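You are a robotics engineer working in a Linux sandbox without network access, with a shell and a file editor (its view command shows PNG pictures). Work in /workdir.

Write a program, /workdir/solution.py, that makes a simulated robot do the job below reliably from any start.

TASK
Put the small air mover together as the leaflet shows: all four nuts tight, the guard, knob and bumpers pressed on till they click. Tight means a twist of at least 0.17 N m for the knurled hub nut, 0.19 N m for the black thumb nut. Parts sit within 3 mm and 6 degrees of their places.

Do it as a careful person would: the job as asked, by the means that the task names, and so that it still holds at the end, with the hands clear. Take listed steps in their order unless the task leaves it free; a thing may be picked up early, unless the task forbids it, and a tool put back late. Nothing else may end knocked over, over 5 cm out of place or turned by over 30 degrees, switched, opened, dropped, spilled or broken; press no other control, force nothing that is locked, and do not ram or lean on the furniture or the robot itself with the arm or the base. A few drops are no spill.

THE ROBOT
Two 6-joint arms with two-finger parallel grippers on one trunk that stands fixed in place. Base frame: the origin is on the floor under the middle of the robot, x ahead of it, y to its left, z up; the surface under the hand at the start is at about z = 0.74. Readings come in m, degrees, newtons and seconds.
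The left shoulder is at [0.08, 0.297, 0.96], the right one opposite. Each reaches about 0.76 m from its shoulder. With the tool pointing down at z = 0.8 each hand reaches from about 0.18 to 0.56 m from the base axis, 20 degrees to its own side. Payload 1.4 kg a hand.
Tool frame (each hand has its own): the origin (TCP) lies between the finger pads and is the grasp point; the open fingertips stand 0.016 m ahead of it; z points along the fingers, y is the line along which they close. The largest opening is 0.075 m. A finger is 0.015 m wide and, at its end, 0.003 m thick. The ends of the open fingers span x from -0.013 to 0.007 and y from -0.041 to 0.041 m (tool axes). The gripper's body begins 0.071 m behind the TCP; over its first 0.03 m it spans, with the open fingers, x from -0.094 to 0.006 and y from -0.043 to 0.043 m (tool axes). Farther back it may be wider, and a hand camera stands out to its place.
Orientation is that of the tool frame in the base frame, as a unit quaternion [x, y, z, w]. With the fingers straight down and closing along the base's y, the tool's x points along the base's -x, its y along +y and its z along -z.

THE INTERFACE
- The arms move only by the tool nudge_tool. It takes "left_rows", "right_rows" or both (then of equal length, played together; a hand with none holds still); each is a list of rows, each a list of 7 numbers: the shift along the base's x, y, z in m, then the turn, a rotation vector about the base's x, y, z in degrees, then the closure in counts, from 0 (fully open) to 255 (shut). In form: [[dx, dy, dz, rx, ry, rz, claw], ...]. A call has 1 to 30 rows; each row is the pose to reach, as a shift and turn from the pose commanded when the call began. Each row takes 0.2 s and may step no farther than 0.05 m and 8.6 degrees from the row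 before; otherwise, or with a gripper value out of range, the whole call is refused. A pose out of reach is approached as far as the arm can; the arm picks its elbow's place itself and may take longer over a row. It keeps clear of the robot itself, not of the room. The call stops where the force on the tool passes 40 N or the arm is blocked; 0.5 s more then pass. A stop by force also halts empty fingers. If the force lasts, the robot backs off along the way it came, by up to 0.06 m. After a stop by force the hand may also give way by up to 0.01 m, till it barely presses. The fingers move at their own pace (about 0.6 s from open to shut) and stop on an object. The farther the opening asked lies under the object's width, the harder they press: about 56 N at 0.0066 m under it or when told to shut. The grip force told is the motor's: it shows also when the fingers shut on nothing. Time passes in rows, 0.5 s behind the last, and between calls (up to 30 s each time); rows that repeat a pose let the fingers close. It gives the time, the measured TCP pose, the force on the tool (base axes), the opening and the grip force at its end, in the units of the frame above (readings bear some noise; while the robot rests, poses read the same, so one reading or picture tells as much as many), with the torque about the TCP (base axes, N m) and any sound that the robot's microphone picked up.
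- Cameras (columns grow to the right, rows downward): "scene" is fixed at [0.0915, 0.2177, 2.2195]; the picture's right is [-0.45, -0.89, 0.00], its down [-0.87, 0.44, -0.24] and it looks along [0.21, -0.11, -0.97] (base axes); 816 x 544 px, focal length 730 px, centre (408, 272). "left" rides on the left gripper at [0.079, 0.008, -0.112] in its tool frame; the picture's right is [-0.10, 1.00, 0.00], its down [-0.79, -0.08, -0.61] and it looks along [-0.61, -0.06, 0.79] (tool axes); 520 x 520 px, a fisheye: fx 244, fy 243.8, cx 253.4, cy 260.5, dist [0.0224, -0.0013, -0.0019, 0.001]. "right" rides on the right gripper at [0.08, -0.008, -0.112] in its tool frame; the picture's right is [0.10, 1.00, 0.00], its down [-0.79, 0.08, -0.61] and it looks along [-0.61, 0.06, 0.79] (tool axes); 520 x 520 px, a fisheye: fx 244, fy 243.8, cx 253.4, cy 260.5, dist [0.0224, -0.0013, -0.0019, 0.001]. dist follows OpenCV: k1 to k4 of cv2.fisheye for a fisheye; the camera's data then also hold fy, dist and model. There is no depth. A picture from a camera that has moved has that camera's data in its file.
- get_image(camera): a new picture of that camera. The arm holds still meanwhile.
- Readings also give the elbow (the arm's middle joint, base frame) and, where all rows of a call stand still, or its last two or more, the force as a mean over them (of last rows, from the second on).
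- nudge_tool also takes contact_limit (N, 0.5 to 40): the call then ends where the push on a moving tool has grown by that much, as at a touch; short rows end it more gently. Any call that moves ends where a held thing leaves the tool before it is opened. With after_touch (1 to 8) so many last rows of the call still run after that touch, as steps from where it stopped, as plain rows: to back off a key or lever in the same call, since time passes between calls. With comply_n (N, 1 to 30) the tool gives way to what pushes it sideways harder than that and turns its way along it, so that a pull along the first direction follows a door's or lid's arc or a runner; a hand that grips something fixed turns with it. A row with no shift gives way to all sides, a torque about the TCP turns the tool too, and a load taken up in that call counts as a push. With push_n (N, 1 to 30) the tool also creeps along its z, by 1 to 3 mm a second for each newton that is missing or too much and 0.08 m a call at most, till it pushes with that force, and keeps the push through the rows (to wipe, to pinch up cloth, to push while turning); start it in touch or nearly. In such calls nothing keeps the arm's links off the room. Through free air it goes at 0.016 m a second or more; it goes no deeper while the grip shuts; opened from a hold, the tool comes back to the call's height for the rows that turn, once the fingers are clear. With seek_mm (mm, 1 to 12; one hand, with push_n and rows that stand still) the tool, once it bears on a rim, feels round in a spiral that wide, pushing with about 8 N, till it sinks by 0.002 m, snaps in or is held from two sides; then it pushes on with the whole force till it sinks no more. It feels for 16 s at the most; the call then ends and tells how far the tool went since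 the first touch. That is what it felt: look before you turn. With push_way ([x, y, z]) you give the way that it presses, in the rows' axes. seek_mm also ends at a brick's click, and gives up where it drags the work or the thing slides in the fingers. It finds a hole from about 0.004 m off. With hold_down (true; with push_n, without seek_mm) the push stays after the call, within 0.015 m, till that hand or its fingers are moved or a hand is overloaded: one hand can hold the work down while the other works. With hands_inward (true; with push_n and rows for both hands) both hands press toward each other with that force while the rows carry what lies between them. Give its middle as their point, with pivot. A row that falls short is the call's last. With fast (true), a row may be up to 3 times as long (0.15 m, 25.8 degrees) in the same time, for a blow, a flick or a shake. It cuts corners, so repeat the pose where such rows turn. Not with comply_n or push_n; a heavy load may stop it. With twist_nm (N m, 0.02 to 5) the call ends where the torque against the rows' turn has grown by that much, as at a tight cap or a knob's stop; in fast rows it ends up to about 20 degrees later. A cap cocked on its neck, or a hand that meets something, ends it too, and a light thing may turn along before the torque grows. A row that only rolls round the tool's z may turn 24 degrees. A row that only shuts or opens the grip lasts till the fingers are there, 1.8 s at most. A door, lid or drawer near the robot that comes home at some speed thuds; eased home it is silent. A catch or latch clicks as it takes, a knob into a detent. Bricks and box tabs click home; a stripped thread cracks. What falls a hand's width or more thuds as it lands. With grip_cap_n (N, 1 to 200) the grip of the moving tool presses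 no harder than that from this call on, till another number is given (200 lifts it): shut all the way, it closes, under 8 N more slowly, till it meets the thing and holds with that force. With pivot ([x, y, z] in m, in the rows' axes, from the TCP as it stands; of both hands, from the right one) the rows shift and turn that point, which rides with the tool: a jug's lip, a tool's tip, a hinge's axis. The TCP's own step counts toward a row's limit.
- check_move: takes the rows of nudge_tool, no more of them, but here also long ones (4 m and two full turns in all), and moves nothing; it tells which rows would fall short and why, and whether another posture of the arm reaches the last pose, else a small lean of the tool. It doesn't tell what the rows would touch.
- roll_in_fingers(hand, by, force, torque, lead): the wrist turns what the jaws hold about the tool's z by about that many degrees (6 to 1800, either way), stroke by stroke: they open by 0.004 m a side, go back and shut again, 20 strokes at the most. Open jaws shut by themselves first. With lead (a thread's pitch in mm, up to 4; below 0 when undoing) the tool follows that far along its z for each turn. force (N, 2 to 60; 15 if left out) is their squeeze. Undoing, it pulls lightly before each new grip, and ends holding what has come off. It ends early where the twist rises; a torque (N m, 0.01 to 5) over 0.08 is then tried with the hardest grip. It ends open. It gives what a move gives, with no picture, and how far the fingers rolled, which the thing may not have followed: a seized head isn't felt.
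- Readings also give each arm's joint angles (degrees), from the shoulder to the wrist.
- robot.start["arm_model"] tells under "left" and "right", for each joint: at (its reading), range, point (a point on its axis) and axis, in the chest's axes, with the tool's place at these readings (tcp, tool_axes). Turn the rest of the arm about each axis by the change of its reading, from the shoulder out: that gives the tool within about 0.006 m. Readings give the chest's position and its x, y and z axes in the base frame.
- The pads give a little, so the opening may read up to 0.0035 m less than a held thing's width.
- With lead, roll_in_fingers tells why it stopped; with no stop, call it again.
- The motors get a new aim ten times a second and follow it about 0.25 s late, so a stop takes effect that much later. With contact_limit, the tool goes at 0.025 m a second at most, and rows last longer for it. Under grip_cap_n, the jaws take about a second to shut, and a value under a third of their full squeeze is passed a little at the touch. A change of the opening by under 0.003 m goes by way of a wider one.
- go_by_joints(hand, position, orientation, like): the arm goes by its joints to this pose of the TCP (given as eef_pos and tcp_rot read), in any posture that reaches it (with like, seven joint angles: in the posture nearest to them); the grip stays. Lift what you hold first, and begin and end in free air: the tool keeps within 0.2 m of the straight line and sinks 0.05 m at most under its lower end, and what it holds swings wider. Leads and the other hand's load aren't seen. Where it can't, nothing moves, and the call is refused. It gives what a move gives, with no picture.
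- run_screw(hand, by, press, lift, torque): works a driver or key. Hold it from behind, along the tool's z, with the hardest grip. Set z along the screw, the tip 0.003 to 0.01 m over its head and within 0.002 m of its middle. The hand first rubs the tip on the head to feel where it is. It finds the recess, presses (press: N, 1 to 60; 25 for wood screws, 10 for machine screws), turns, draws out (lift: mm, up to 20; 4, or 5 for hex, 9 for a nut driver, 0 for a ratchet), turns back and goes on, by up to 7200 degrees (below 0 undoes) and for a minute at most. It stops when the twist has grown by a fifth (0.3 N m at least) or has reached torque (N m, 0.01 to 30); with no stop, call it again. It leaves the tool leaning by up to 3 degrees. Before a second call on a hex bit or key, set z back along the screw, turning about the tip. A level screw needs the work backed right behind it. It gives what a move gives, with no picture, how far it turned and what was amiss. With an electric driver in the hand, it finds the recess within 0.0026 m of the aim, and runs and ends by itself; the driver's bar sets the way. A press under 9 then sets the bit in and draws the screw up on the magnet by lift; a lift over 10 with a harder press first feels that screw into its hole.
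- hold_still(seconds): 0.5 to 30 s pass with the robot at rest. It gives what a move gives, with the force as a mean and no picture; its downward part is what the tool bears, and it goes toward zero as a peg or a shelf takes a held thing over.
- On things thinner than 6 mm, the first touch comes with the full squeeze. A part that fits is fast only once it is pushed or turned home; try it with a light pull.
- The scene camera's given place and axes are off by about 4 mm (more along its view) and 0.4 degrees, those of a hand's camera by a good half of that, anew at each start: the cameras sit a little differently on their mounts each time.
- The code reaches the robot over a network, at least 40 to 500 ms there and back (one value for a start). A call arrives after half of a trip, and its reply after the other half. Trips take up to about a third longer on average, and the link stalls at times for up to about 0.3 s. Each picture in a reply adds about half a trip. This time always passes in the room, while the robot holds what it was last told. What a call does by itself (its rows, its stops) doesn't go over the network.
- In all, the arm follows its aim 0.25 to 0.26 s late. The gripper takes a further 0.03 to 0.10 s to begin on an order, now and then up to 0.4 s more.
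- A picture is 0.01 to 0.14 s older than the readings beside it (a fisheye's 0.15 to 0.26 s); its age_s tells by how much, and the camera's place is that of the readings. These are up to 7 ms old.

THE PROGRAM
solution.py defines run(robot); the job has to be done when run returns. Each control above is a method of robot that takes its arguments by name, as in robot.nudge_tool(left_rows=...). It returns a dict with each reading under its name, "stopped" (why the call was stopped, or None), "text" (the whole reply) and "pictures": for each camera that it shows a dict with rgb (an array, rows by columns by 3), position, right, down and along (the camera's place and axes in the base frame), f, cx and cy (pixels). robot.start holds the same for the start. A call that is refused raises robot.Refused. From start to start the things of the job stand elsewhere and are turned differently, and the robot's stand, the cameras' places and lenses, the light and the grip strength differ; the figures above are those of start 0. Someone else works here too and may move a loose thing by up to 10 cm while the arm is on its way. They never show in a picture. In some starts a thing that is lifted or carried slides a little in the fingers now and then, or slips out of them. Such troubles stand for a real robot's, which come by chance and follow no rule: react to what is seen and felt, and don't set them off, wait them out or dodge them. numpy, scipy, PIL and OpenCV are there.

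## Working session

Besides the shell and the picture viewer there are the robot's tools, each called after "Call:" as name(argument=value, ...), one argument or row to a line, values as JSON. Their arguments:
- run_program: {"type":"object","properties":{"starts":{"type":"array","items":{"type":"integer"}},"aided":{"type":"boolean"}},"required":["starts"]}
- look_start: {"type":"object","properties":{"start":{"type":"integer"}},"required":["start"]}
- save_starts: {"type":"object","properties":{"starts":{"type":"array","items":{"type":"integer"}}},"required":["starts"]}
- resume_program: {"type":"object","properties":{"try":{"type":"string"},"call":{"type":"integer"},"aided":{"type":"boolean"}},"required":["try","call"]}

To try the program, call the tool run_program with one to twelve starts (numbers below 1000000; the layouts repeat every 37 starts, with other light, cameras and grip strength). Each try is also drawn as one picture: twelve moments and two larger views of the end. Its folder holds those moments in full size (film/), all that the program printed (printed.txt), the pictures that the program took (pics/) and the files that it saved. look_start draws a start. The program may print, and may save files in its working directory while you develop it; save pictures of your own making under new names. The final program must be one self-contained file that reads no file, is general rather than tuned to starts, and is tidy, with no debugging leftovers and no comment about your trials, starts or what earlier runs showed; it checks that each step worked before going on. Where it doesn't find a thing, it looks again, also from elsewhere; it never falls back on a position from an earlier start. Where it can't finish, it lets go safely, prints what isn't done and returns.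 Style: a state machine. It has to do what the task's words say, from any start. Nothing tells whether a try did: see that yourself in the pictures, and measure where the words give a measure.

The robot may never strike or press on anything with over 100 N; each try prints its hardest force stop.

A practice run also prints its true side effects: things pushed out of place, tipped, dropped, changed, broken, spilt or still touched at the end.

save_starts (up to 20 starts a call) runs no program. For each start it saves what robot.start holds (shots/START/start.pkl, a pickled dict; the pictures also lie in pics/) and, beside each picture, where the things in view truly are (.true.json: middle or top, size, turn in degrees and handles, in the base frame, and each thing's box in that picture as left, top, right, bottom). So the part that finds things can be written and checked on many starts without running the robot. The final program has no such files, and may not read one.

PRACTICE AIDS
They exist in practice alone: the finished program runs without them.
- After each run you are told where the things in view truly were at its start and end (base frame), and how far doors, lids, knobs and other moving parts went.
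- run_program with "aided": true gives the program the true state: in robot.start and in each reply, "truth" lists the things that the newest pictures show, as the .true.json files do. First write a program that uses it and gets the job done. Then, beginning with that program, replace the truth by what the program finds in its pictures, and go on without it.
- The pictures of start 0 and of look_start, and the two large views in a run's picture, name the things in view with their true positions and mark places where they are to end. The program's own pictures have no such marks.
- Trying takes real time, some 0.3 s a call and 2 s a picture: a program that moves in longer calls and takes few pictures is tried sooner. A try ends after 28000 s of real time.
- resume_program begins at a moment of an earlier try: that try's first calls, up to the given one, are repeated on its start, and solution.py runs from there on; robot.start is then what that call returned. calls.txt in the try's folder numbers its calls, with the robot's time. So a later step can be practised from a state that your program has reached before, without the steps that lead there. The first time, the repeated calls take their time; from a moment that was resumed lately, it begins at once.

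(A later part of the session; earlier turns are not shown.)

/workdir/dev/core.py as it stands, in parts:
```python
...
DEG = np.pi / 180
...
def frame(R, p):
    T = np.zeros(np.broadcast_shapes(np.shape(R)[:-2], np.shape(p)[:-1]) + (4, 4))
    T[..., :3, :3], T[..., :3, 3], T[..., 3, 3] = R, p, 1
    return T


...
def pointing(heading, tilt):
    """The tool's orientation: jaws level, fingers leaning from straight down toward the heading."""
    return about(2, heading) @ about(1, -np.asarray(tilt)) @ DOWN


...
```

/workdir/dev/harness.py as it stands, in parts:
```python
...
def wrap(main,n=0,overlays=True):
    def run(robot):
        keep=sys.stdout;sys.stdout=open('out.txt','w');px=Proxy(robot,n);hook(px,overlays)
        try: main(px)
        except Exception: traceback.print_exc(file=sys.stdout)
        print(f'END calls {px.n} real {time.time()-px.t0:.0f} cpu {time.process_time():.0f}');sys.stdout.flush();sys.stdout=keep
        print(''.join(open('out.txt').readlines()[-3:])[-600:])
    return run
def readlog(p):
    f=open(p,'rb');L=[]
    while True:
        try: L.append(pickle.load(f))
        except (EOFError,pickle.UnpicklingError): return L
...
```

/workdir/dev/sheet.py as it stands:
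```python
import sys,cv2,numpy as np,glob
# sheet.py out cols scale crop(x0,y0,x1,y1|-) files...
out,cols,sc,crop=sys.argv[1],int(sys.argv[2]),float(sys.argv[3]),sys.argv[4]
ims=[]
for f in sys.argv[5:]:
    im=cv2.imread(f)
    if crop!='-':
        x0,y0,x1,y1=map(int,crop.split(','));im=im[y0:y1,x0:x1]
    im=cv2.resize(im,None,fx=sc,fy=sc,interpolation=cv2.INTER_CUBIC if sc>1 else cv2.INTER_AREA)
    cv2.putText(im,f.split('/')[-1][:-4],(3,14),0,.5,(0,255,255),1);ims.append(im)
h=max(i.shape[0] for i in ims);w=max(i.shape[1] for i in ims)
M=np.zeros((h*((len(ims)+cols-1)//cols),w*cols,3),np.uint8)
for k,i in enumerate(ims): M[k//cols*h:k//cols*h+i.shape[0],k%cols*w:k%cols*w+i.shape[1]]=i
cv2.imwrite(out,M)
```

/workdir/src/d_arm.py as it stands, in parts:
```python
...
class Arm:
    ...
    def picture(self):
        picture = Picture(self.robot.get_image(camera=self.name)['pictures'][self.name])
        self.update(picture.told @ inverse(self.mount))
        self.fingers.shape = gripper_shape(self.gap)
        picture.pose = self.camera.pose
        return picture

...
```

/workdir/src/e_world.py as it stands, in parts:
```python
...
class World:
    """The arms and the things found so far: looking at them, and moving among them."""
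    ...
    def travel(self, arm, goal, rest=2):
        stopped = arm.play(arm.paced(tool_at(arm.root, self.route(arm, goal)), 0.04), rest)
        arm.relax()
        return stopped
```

```bash
cd /workdir; cut -c1-190 runs/013_start1/out.txt | sed 's/ stops so far.*//' | awk '/== snap 522/,/^stroke/' | tail -17;  cut -c1-190 runs/013_start1/out.txt | sed 's/ stops so far.*//' | awk '/== snap 743/,/Traceback/' | tail -19 | head -16; ls runs/013_start1/ov | tr '\n' ' '
```

```text
  #531 t1003 l 13r [-123.29 -102.74  105.77] 60d c194.0  -> [313.4  -9.3 882.5] F[ 0.2 -0.1  1.3] Mz-0.06 g24.4/56  
  #532 look l fin0.84/37 low0.29/252 imp0.68/34 cap0.18/81 upp0.47/339 hub0.39/15 kno0.16/40 nut0.24/36 nut*0.60/43
   held [ 7.78  0.01 18.01] tilt [-1.15  0.15  0.01]
  #533 t1006 l 3r [  7.62   3.43 -10.18] 1d c194.0  -> [320.9  -5.8 872.9] F[-1.2 -0.1  2.1] Mz0.01 g24.4/56  
  #534 t1007 l 5r [  0.21   1.55 -10.47] 0d c194.0  -> [322.2  -4.5 862. ] F[-0.4 -0.5  1.7] Mz0.02 g24.4/55  
  #535 look l fin0.82/38 low0.35/236 imp0.62/34 cap0.43/82 upp0.62/301 kno0.70/38 nut0.34/37 nut*0.65/43
   part-seat [-2.29 -3.72 20.89] tilt [-0.75  1.  ]
  #536 t1011 l 5r [  2.59   3.42 -12.84] 0d c194.0  -> [325.3  -1.3 856.5] F[-5.7  2.9 19.5] Mz0.06 g24.4/55  
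   part-seat [ 2.11 -0.14 14.94] tilt [-1.43  1.04]
  #537 t1012 l 3r [ 0.  0. -3.] 0d c194.0  -> [326.5  -2.2 855.5] F[-7.   5.  24.2] Mz0.05 g24.3/55  
   part-seat [ 3.51 -0.95 14.08] tilt [-1.73  1.23]
  #538 t1013 l 1r [0. 0. 0.] 0d c133.0  -> [324.5  -0.1 845.1] F[ 0.6 -1.4  1.5] Mz0.02 g36.5/0  
  #539 t1015 l 5r [ 0.  0. 20.] 0d c133.0  -> [326.   -1.8 862.7] F[ 0.8 -0.2 -2.9] Mz0.01 g36.1/0  
  #540 look l fin0.79/38 low0.51/233 imp0.67/35 cap0.73/76 upp0.72/299 hub0.75/9 kno0.73/38 nut0.31/37 nut0.16/42
   part-seat [1.72 1.85 1.32] tilt [-0.01  0.24]
  TRUTH lower [417.1  -47.56 740.  ] yaw -92 ; nut [-21.85  65.18  87.  ] yaw167 tilt90 ; nut [ -30.9  -134.26   -2.  ] yaw66 tilt13
stroke 38.0 -29.999999999999996 -55.0
   held [10.25 -0.1  19.85] tilt [ 1.99 -0.04 -0.01]
  #753 t1388 l 3r [ 0.72 -7.71 -4.94] 3d c194.0  -> [ 412.2 -134.5  874.4] F[ 7.3 -5.2  0.1] Mz-0.04 g23.1/34  
  #754 t1390 l 5r [-3.3  -0.57 -7.61] 0d c194.0  -> [ 408.3 -136.3  867.5] F[ 6.6 -5.  -1.4] Mz0.02 g23.1/33  
  #755 look l fin0.78/34 low0.65/12 imp0.70/45 cap0.86/10 upp0.74/291 hub0.43/40 kno0.81/16 nut*0.51/40
   part-seat [-0.37 -0.92 19.72] tilt [-0.1   0.56]
  #756 t1393 l 4r [  0.48   0.91 -11.71] 0d c194.0  -> [ 408.8 -136.6  860.6] F[ 1.8 -0.3  1.7] Mz-0.03 g23.1/33  
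   part-seat [ 1.03 -1.42 12.33] tilt [-0.48  0.91]
  #757 t1394 l 3r [ 0.  0. -3.] 0d c194.0  -> [ 408.7 -136.4  858.6] F[ 1.7 -0.4  3.3] Mz-0.03 g23.1/33  
   part-seat [ 0.91 -1.22 10.37] tilt [-0.54  0.83]
  #758 t1395 l 3r [ 0.  0. -3.] 0d c194.0  -> [ 408.9 -136.3  857.3] F[-2.   2.7  4.2] Mz0.0 g23.1/33  
   part-seat [ 1.06 -1.14  9.1 ] tilt [-0.48  0.91]
  #759 t1396 l 3r [ 0.  0. -3.] 0d c194.0  -> [ 409.2 -136.7  856.2] F[-4.   5.7  8. ] Mz0.01 g23.1/34  
   part-seat [ 1.34 -1.53  8.02] tilt [-0.48  0.84]
  #760 t1397 l 1r [0. 0. 0.] 0d c133.0  -> [ 409.8 -136.9  853. ] F[0.4 1.4 2.8] Mz-0.02 g36.0/0  
  #761 t1399 l 5r [ 0.  0. 20.] 0d c133.0  -> [ 411.1 -139.4  867.9] F[-0.3  1.1 -3.3] Mz-0.04 g36.0/0  
  #762 look l fin0.79/37 imp0.74/41 upp0.73/279 hub0.29/32 kno0.83/17 nut0.68/51
283.jpg 286.jpg 289.jpg 291.jpg 293.jpg 295.jpg 298.jpg 301.jpg 304.jpg 307.jpg 311.jpg 314.jpg 319.jpg 321.jpg 325.jpg 342.jpg 359.jpg 376.jpg 393.jpg 410.jpg 427.jpg 444.jpg 461.jpg 478.jpg 495.jpg 512.jpg 522.jpg 525.jpg 528.jpg 532.jpg 535.jpg 540.jpg 542.jpg 546.jpg 563.jpg 580.jpg 597.jpg 614.jpg 631.jpg 648.jpg 665.jpg 682.jpg 699.jpg 716.jpg 733.jpg 743.jpg 745.jpg 748.jpg 752.jpg 755.jpg 762.jpg 
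```

```bash
cd /workdir; ls runs/013_start1/pics | grep png | tr '\n' ' ' | cut -c1-300; cat > dev/raw.py <<'E'
from harness import *
# raw.py folder n... : write raw pictures to tmp/raw_n.png
L={e['n']:e for e in readlog(f'/workdir/runs/{sys.argv[1]}/log.pkl')}
for n in sys.argv[2:]:
    e=L[int(n)];cv2.imwrite(f'/workdir/tmp/raw_{n}.png',cv2.resize(e['r']['pictures'][e['args']['camera']]['rgb'][:,:,::-1],None,fx=2,fy=2,interpolation=cv2.INTER_CUBIC))
E
cd dev; python raw.py 013_start1 311 314 755 762; cd ..; o=runs/013_start1/ov; python dev/sheet.py v/a.png 4 1.3 350,260,650,560 tmp/raw_311.png tmp/raw_314.png tmp/raw_755.png tmp/raw_762.png $o/311.jpg $o/314.jpg $o/755.jpg $o/762.jpg
```

```text
326_right.png 329_left.png 332_left.png 335_left.png 338_left.png 340_left.png 342_left.png 345_left.png 348_left.png 351_right.png 354_right.png 359_right.png 362_right.png 367_right.png 369_right.png 373_right.png 391_right.png 409_right.png 427_right.png 445_right.png 463_right.png 480_right.png 
```

View /workdir/v/a.png

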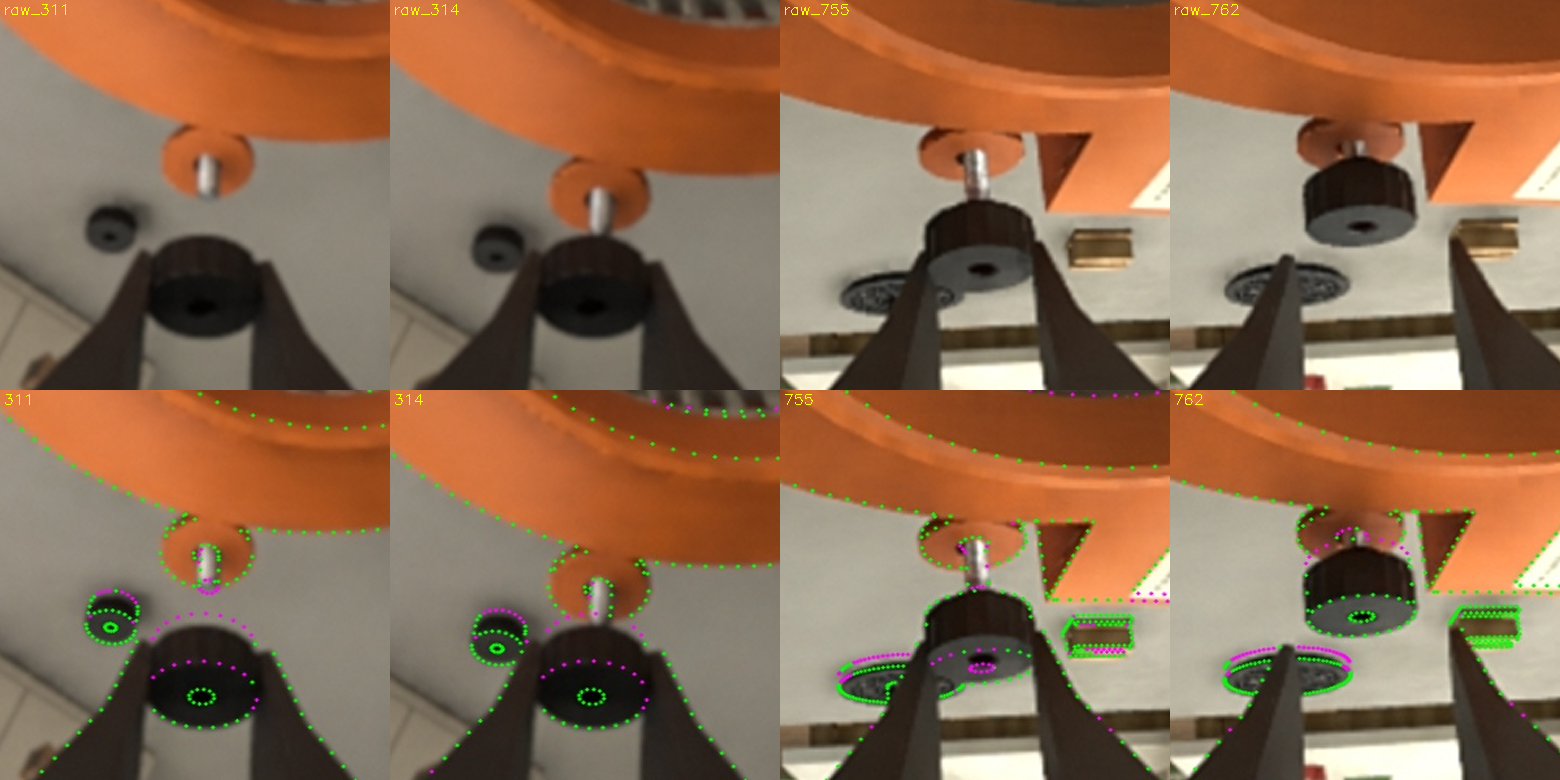

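```bash
cd /workdir/dev; python raw.py 013_start1 359 522 307 528; grep -h -E "PICK|look" ../runs/008_start1/out.txt ../runs/012_start1/out.txt | cut -c1-60 | grep -A3 PICK | grep -E "PICK|\*" | cut -c1-32 | tr '\n' ';'
```

```text
PICK mount right tilt 10.0 hd 59;  #20 look r fin0.76/38 low0.79/;PICK mount left tilt 10.0 hd 0.0;  #45 look l fin0.79/38 low0.62/;PICK mount right tilt 10.0 hd 50;PICK motor right tilt 0.0 hd -20;PICK impeller right tilt 0.0 hd ;  #106 look r fin0.70/38 low0.70;PICK knob left tilt 20.0 hd -50.;PICK capacitor right tilt 10.0 h;PICK grille right tilt 10.0 hd -;  #271 look r fin0.85/38 low0.74;PICK upper left tilt 20.0 hd -18;
```

```bash
cd /workdir/dev; grep -h -E "look.*(kno|hub|cap|mou)\*" ../runs/008_start1/out.txt ../runs/009_start1/out.txt ../runs/012_start1/out.txt | cut -c1-8 | tr '\n' ' '; python raw.py 008_start1 20 23; python raw.py 012_start1 225 228 250; n=$(grep -h -E "look.*hub\*" ../runs/009_start1/out.txt | head -1 | sed 's/ *#\([0-9]*\).*/\1/'); python raw.py 009_start1 $n; cd ..; python dev/sheet.py v/a.png 4 1.0 330,200,720,590 tmp/raw_359.png tmp/raw_522.png tmp/raw_307.png tmp/raw_528.png tmp/raw_20.png tmp/raw_225.png tmp/raw_250.png tmp/raw_$n.png
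```

```text
  #20 lo   #22 lo   #31 lo   #45 lo   #47 lo   #52 lo   #66 lo   #68 lo   #74 lo   #125 l   #128 l   #130 l   #226 l   #229 l   #240 l   #253 l   #256 l   #259 l Traceback (most recent call last):
  File "/workdir/dev/raw.py", line 5, in <module>
    e=L[int(n)];cv2.imwrite(f'/workdir/tmp/raw_{n}.png',cv2.resize(e['r']['pictures'][e['args']['camera']]['rgb'][:,:,::-1],None,fx=2,fy=2,interpolation=cv2.INTER_CUBIC))
                                                                                      ~~~~~~~~~^^^^^^^^^^
KeyError: 'camera'
Traceback (most recent call last):
  File "/workdir/dev/raw.py", line 5, in <module>
    e=L[int(n)];cv2.imwrite(f'/workdir/tmp/raw_{n}.png',cv2.resize(e['r']['pictures'][e['args']['camera']]['rgb'][:,:,::-1],None,fx=2,fy=2,interpolation=cv2.INTER_CUBIC))
                                                                                      ~~~~~~~~~^^^^^^^^^^
KeyError: 'camera'
[ WARN:0@0.201] global loadsave.cpp:275 findDecoder imread_('tmp/raw_225.png'): can't open/read file: check file path/integrity
Traceback (most recent call last):
  File "/workdir/dev/sheet.py", line 8, in <module>
    x0,y0,x1,y1=map(int,crop.split(','));im=im[y0:y1,x0:x1]
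                                            ~~^^^^^^^^^^^^^
TypeError: 'NoneType' object is not subscriptable
```

View /workdir/v/a.png

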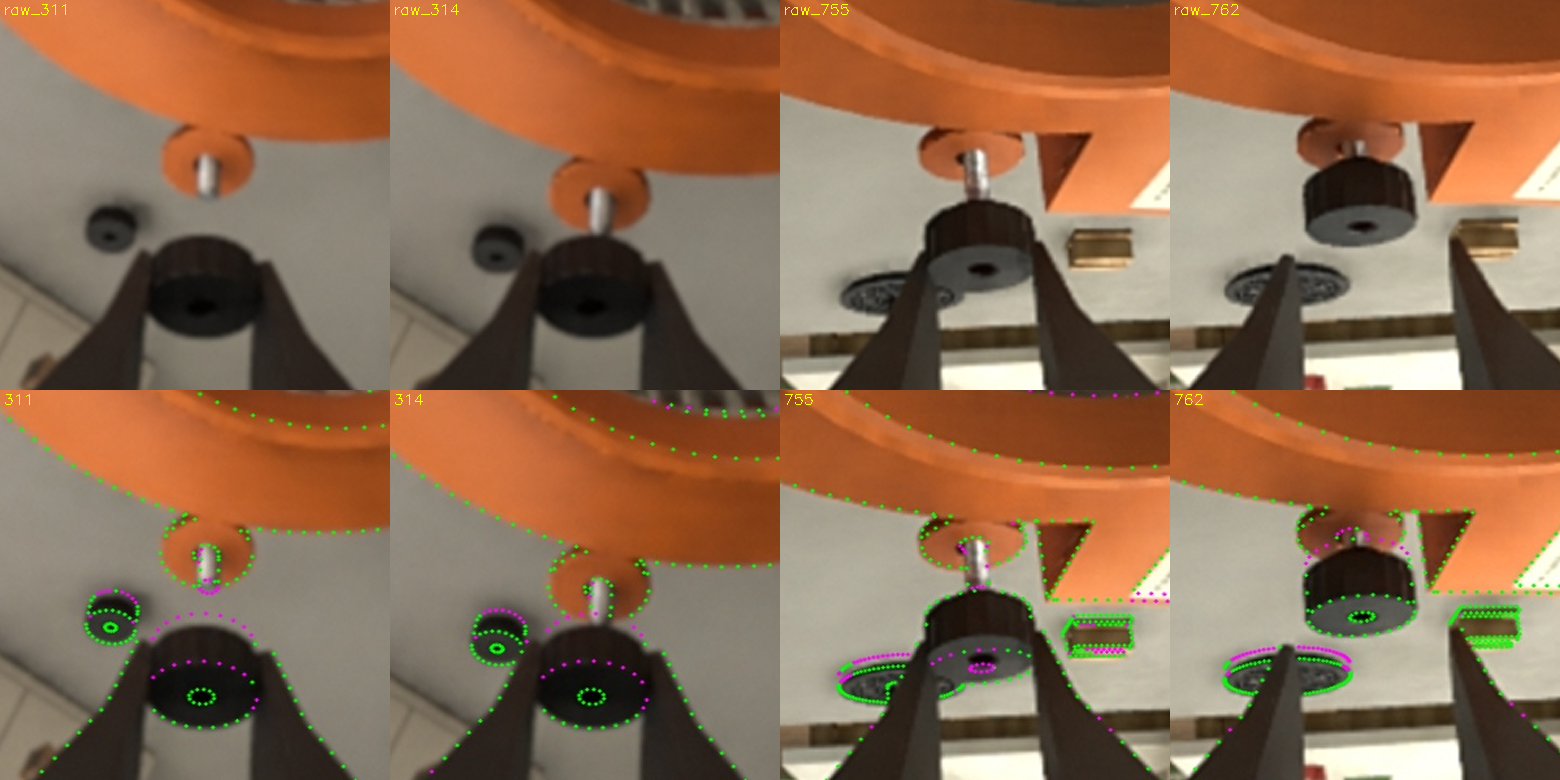

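```bash
cd /workdir/dev; python raw.py 012_start1 226 253; python raw.py 009_start1 125; cd ..; python dev/sheet.py v/a.png 4 1.0 330,200,720,590 tmp/raw_359.png tmp/raw_522.png tmp/raw_307.png tmp/raw_528.png tmp/raw_20.png tmp/raw_226.png tmp/raw_253.png tmp/raw_125.png
```

```text
(no output)
```

View /workdir/v/a.png

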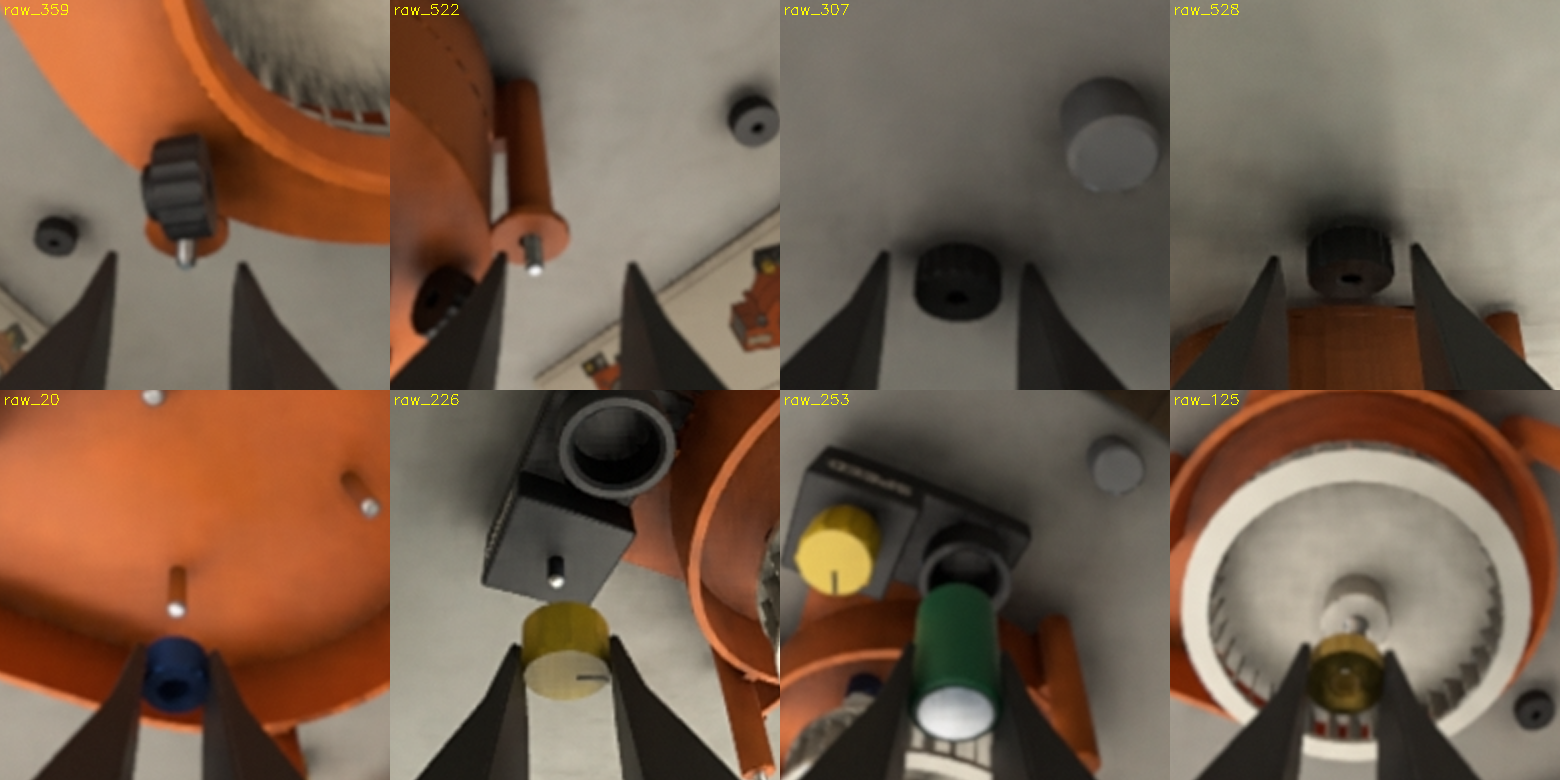

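```bash
cd /workdir; cat > solution.py <<'E'
import sys;sys.path.insert(0,'/workdir/dev')
from exp import *
def post(a,swing,r,z,tilt):
    s=swing*a.side*DEG
    return frame(pointing(s,tilt*DEG),[a.root[0]+r*np.cos(s),a.root[1]+r*np.sin(s),z])
def main(px):
    w=World(px)
    l,r=w.arms
    w.travel(r,post(r,40,.27,.96,10))
    for a in w.arms:
        for s,d,z in((-48,.36,.93),(-38,.52,.92),(-5,.52,.92),(-10,.30,.93),(25,.48,.92),(40,.27,.96)):
            w.travel(a,post(a,s,d,z,25 if z<.95 else 10));a.picture()
run=wrap(main,0,False)
E
```

```text
(no output)
```

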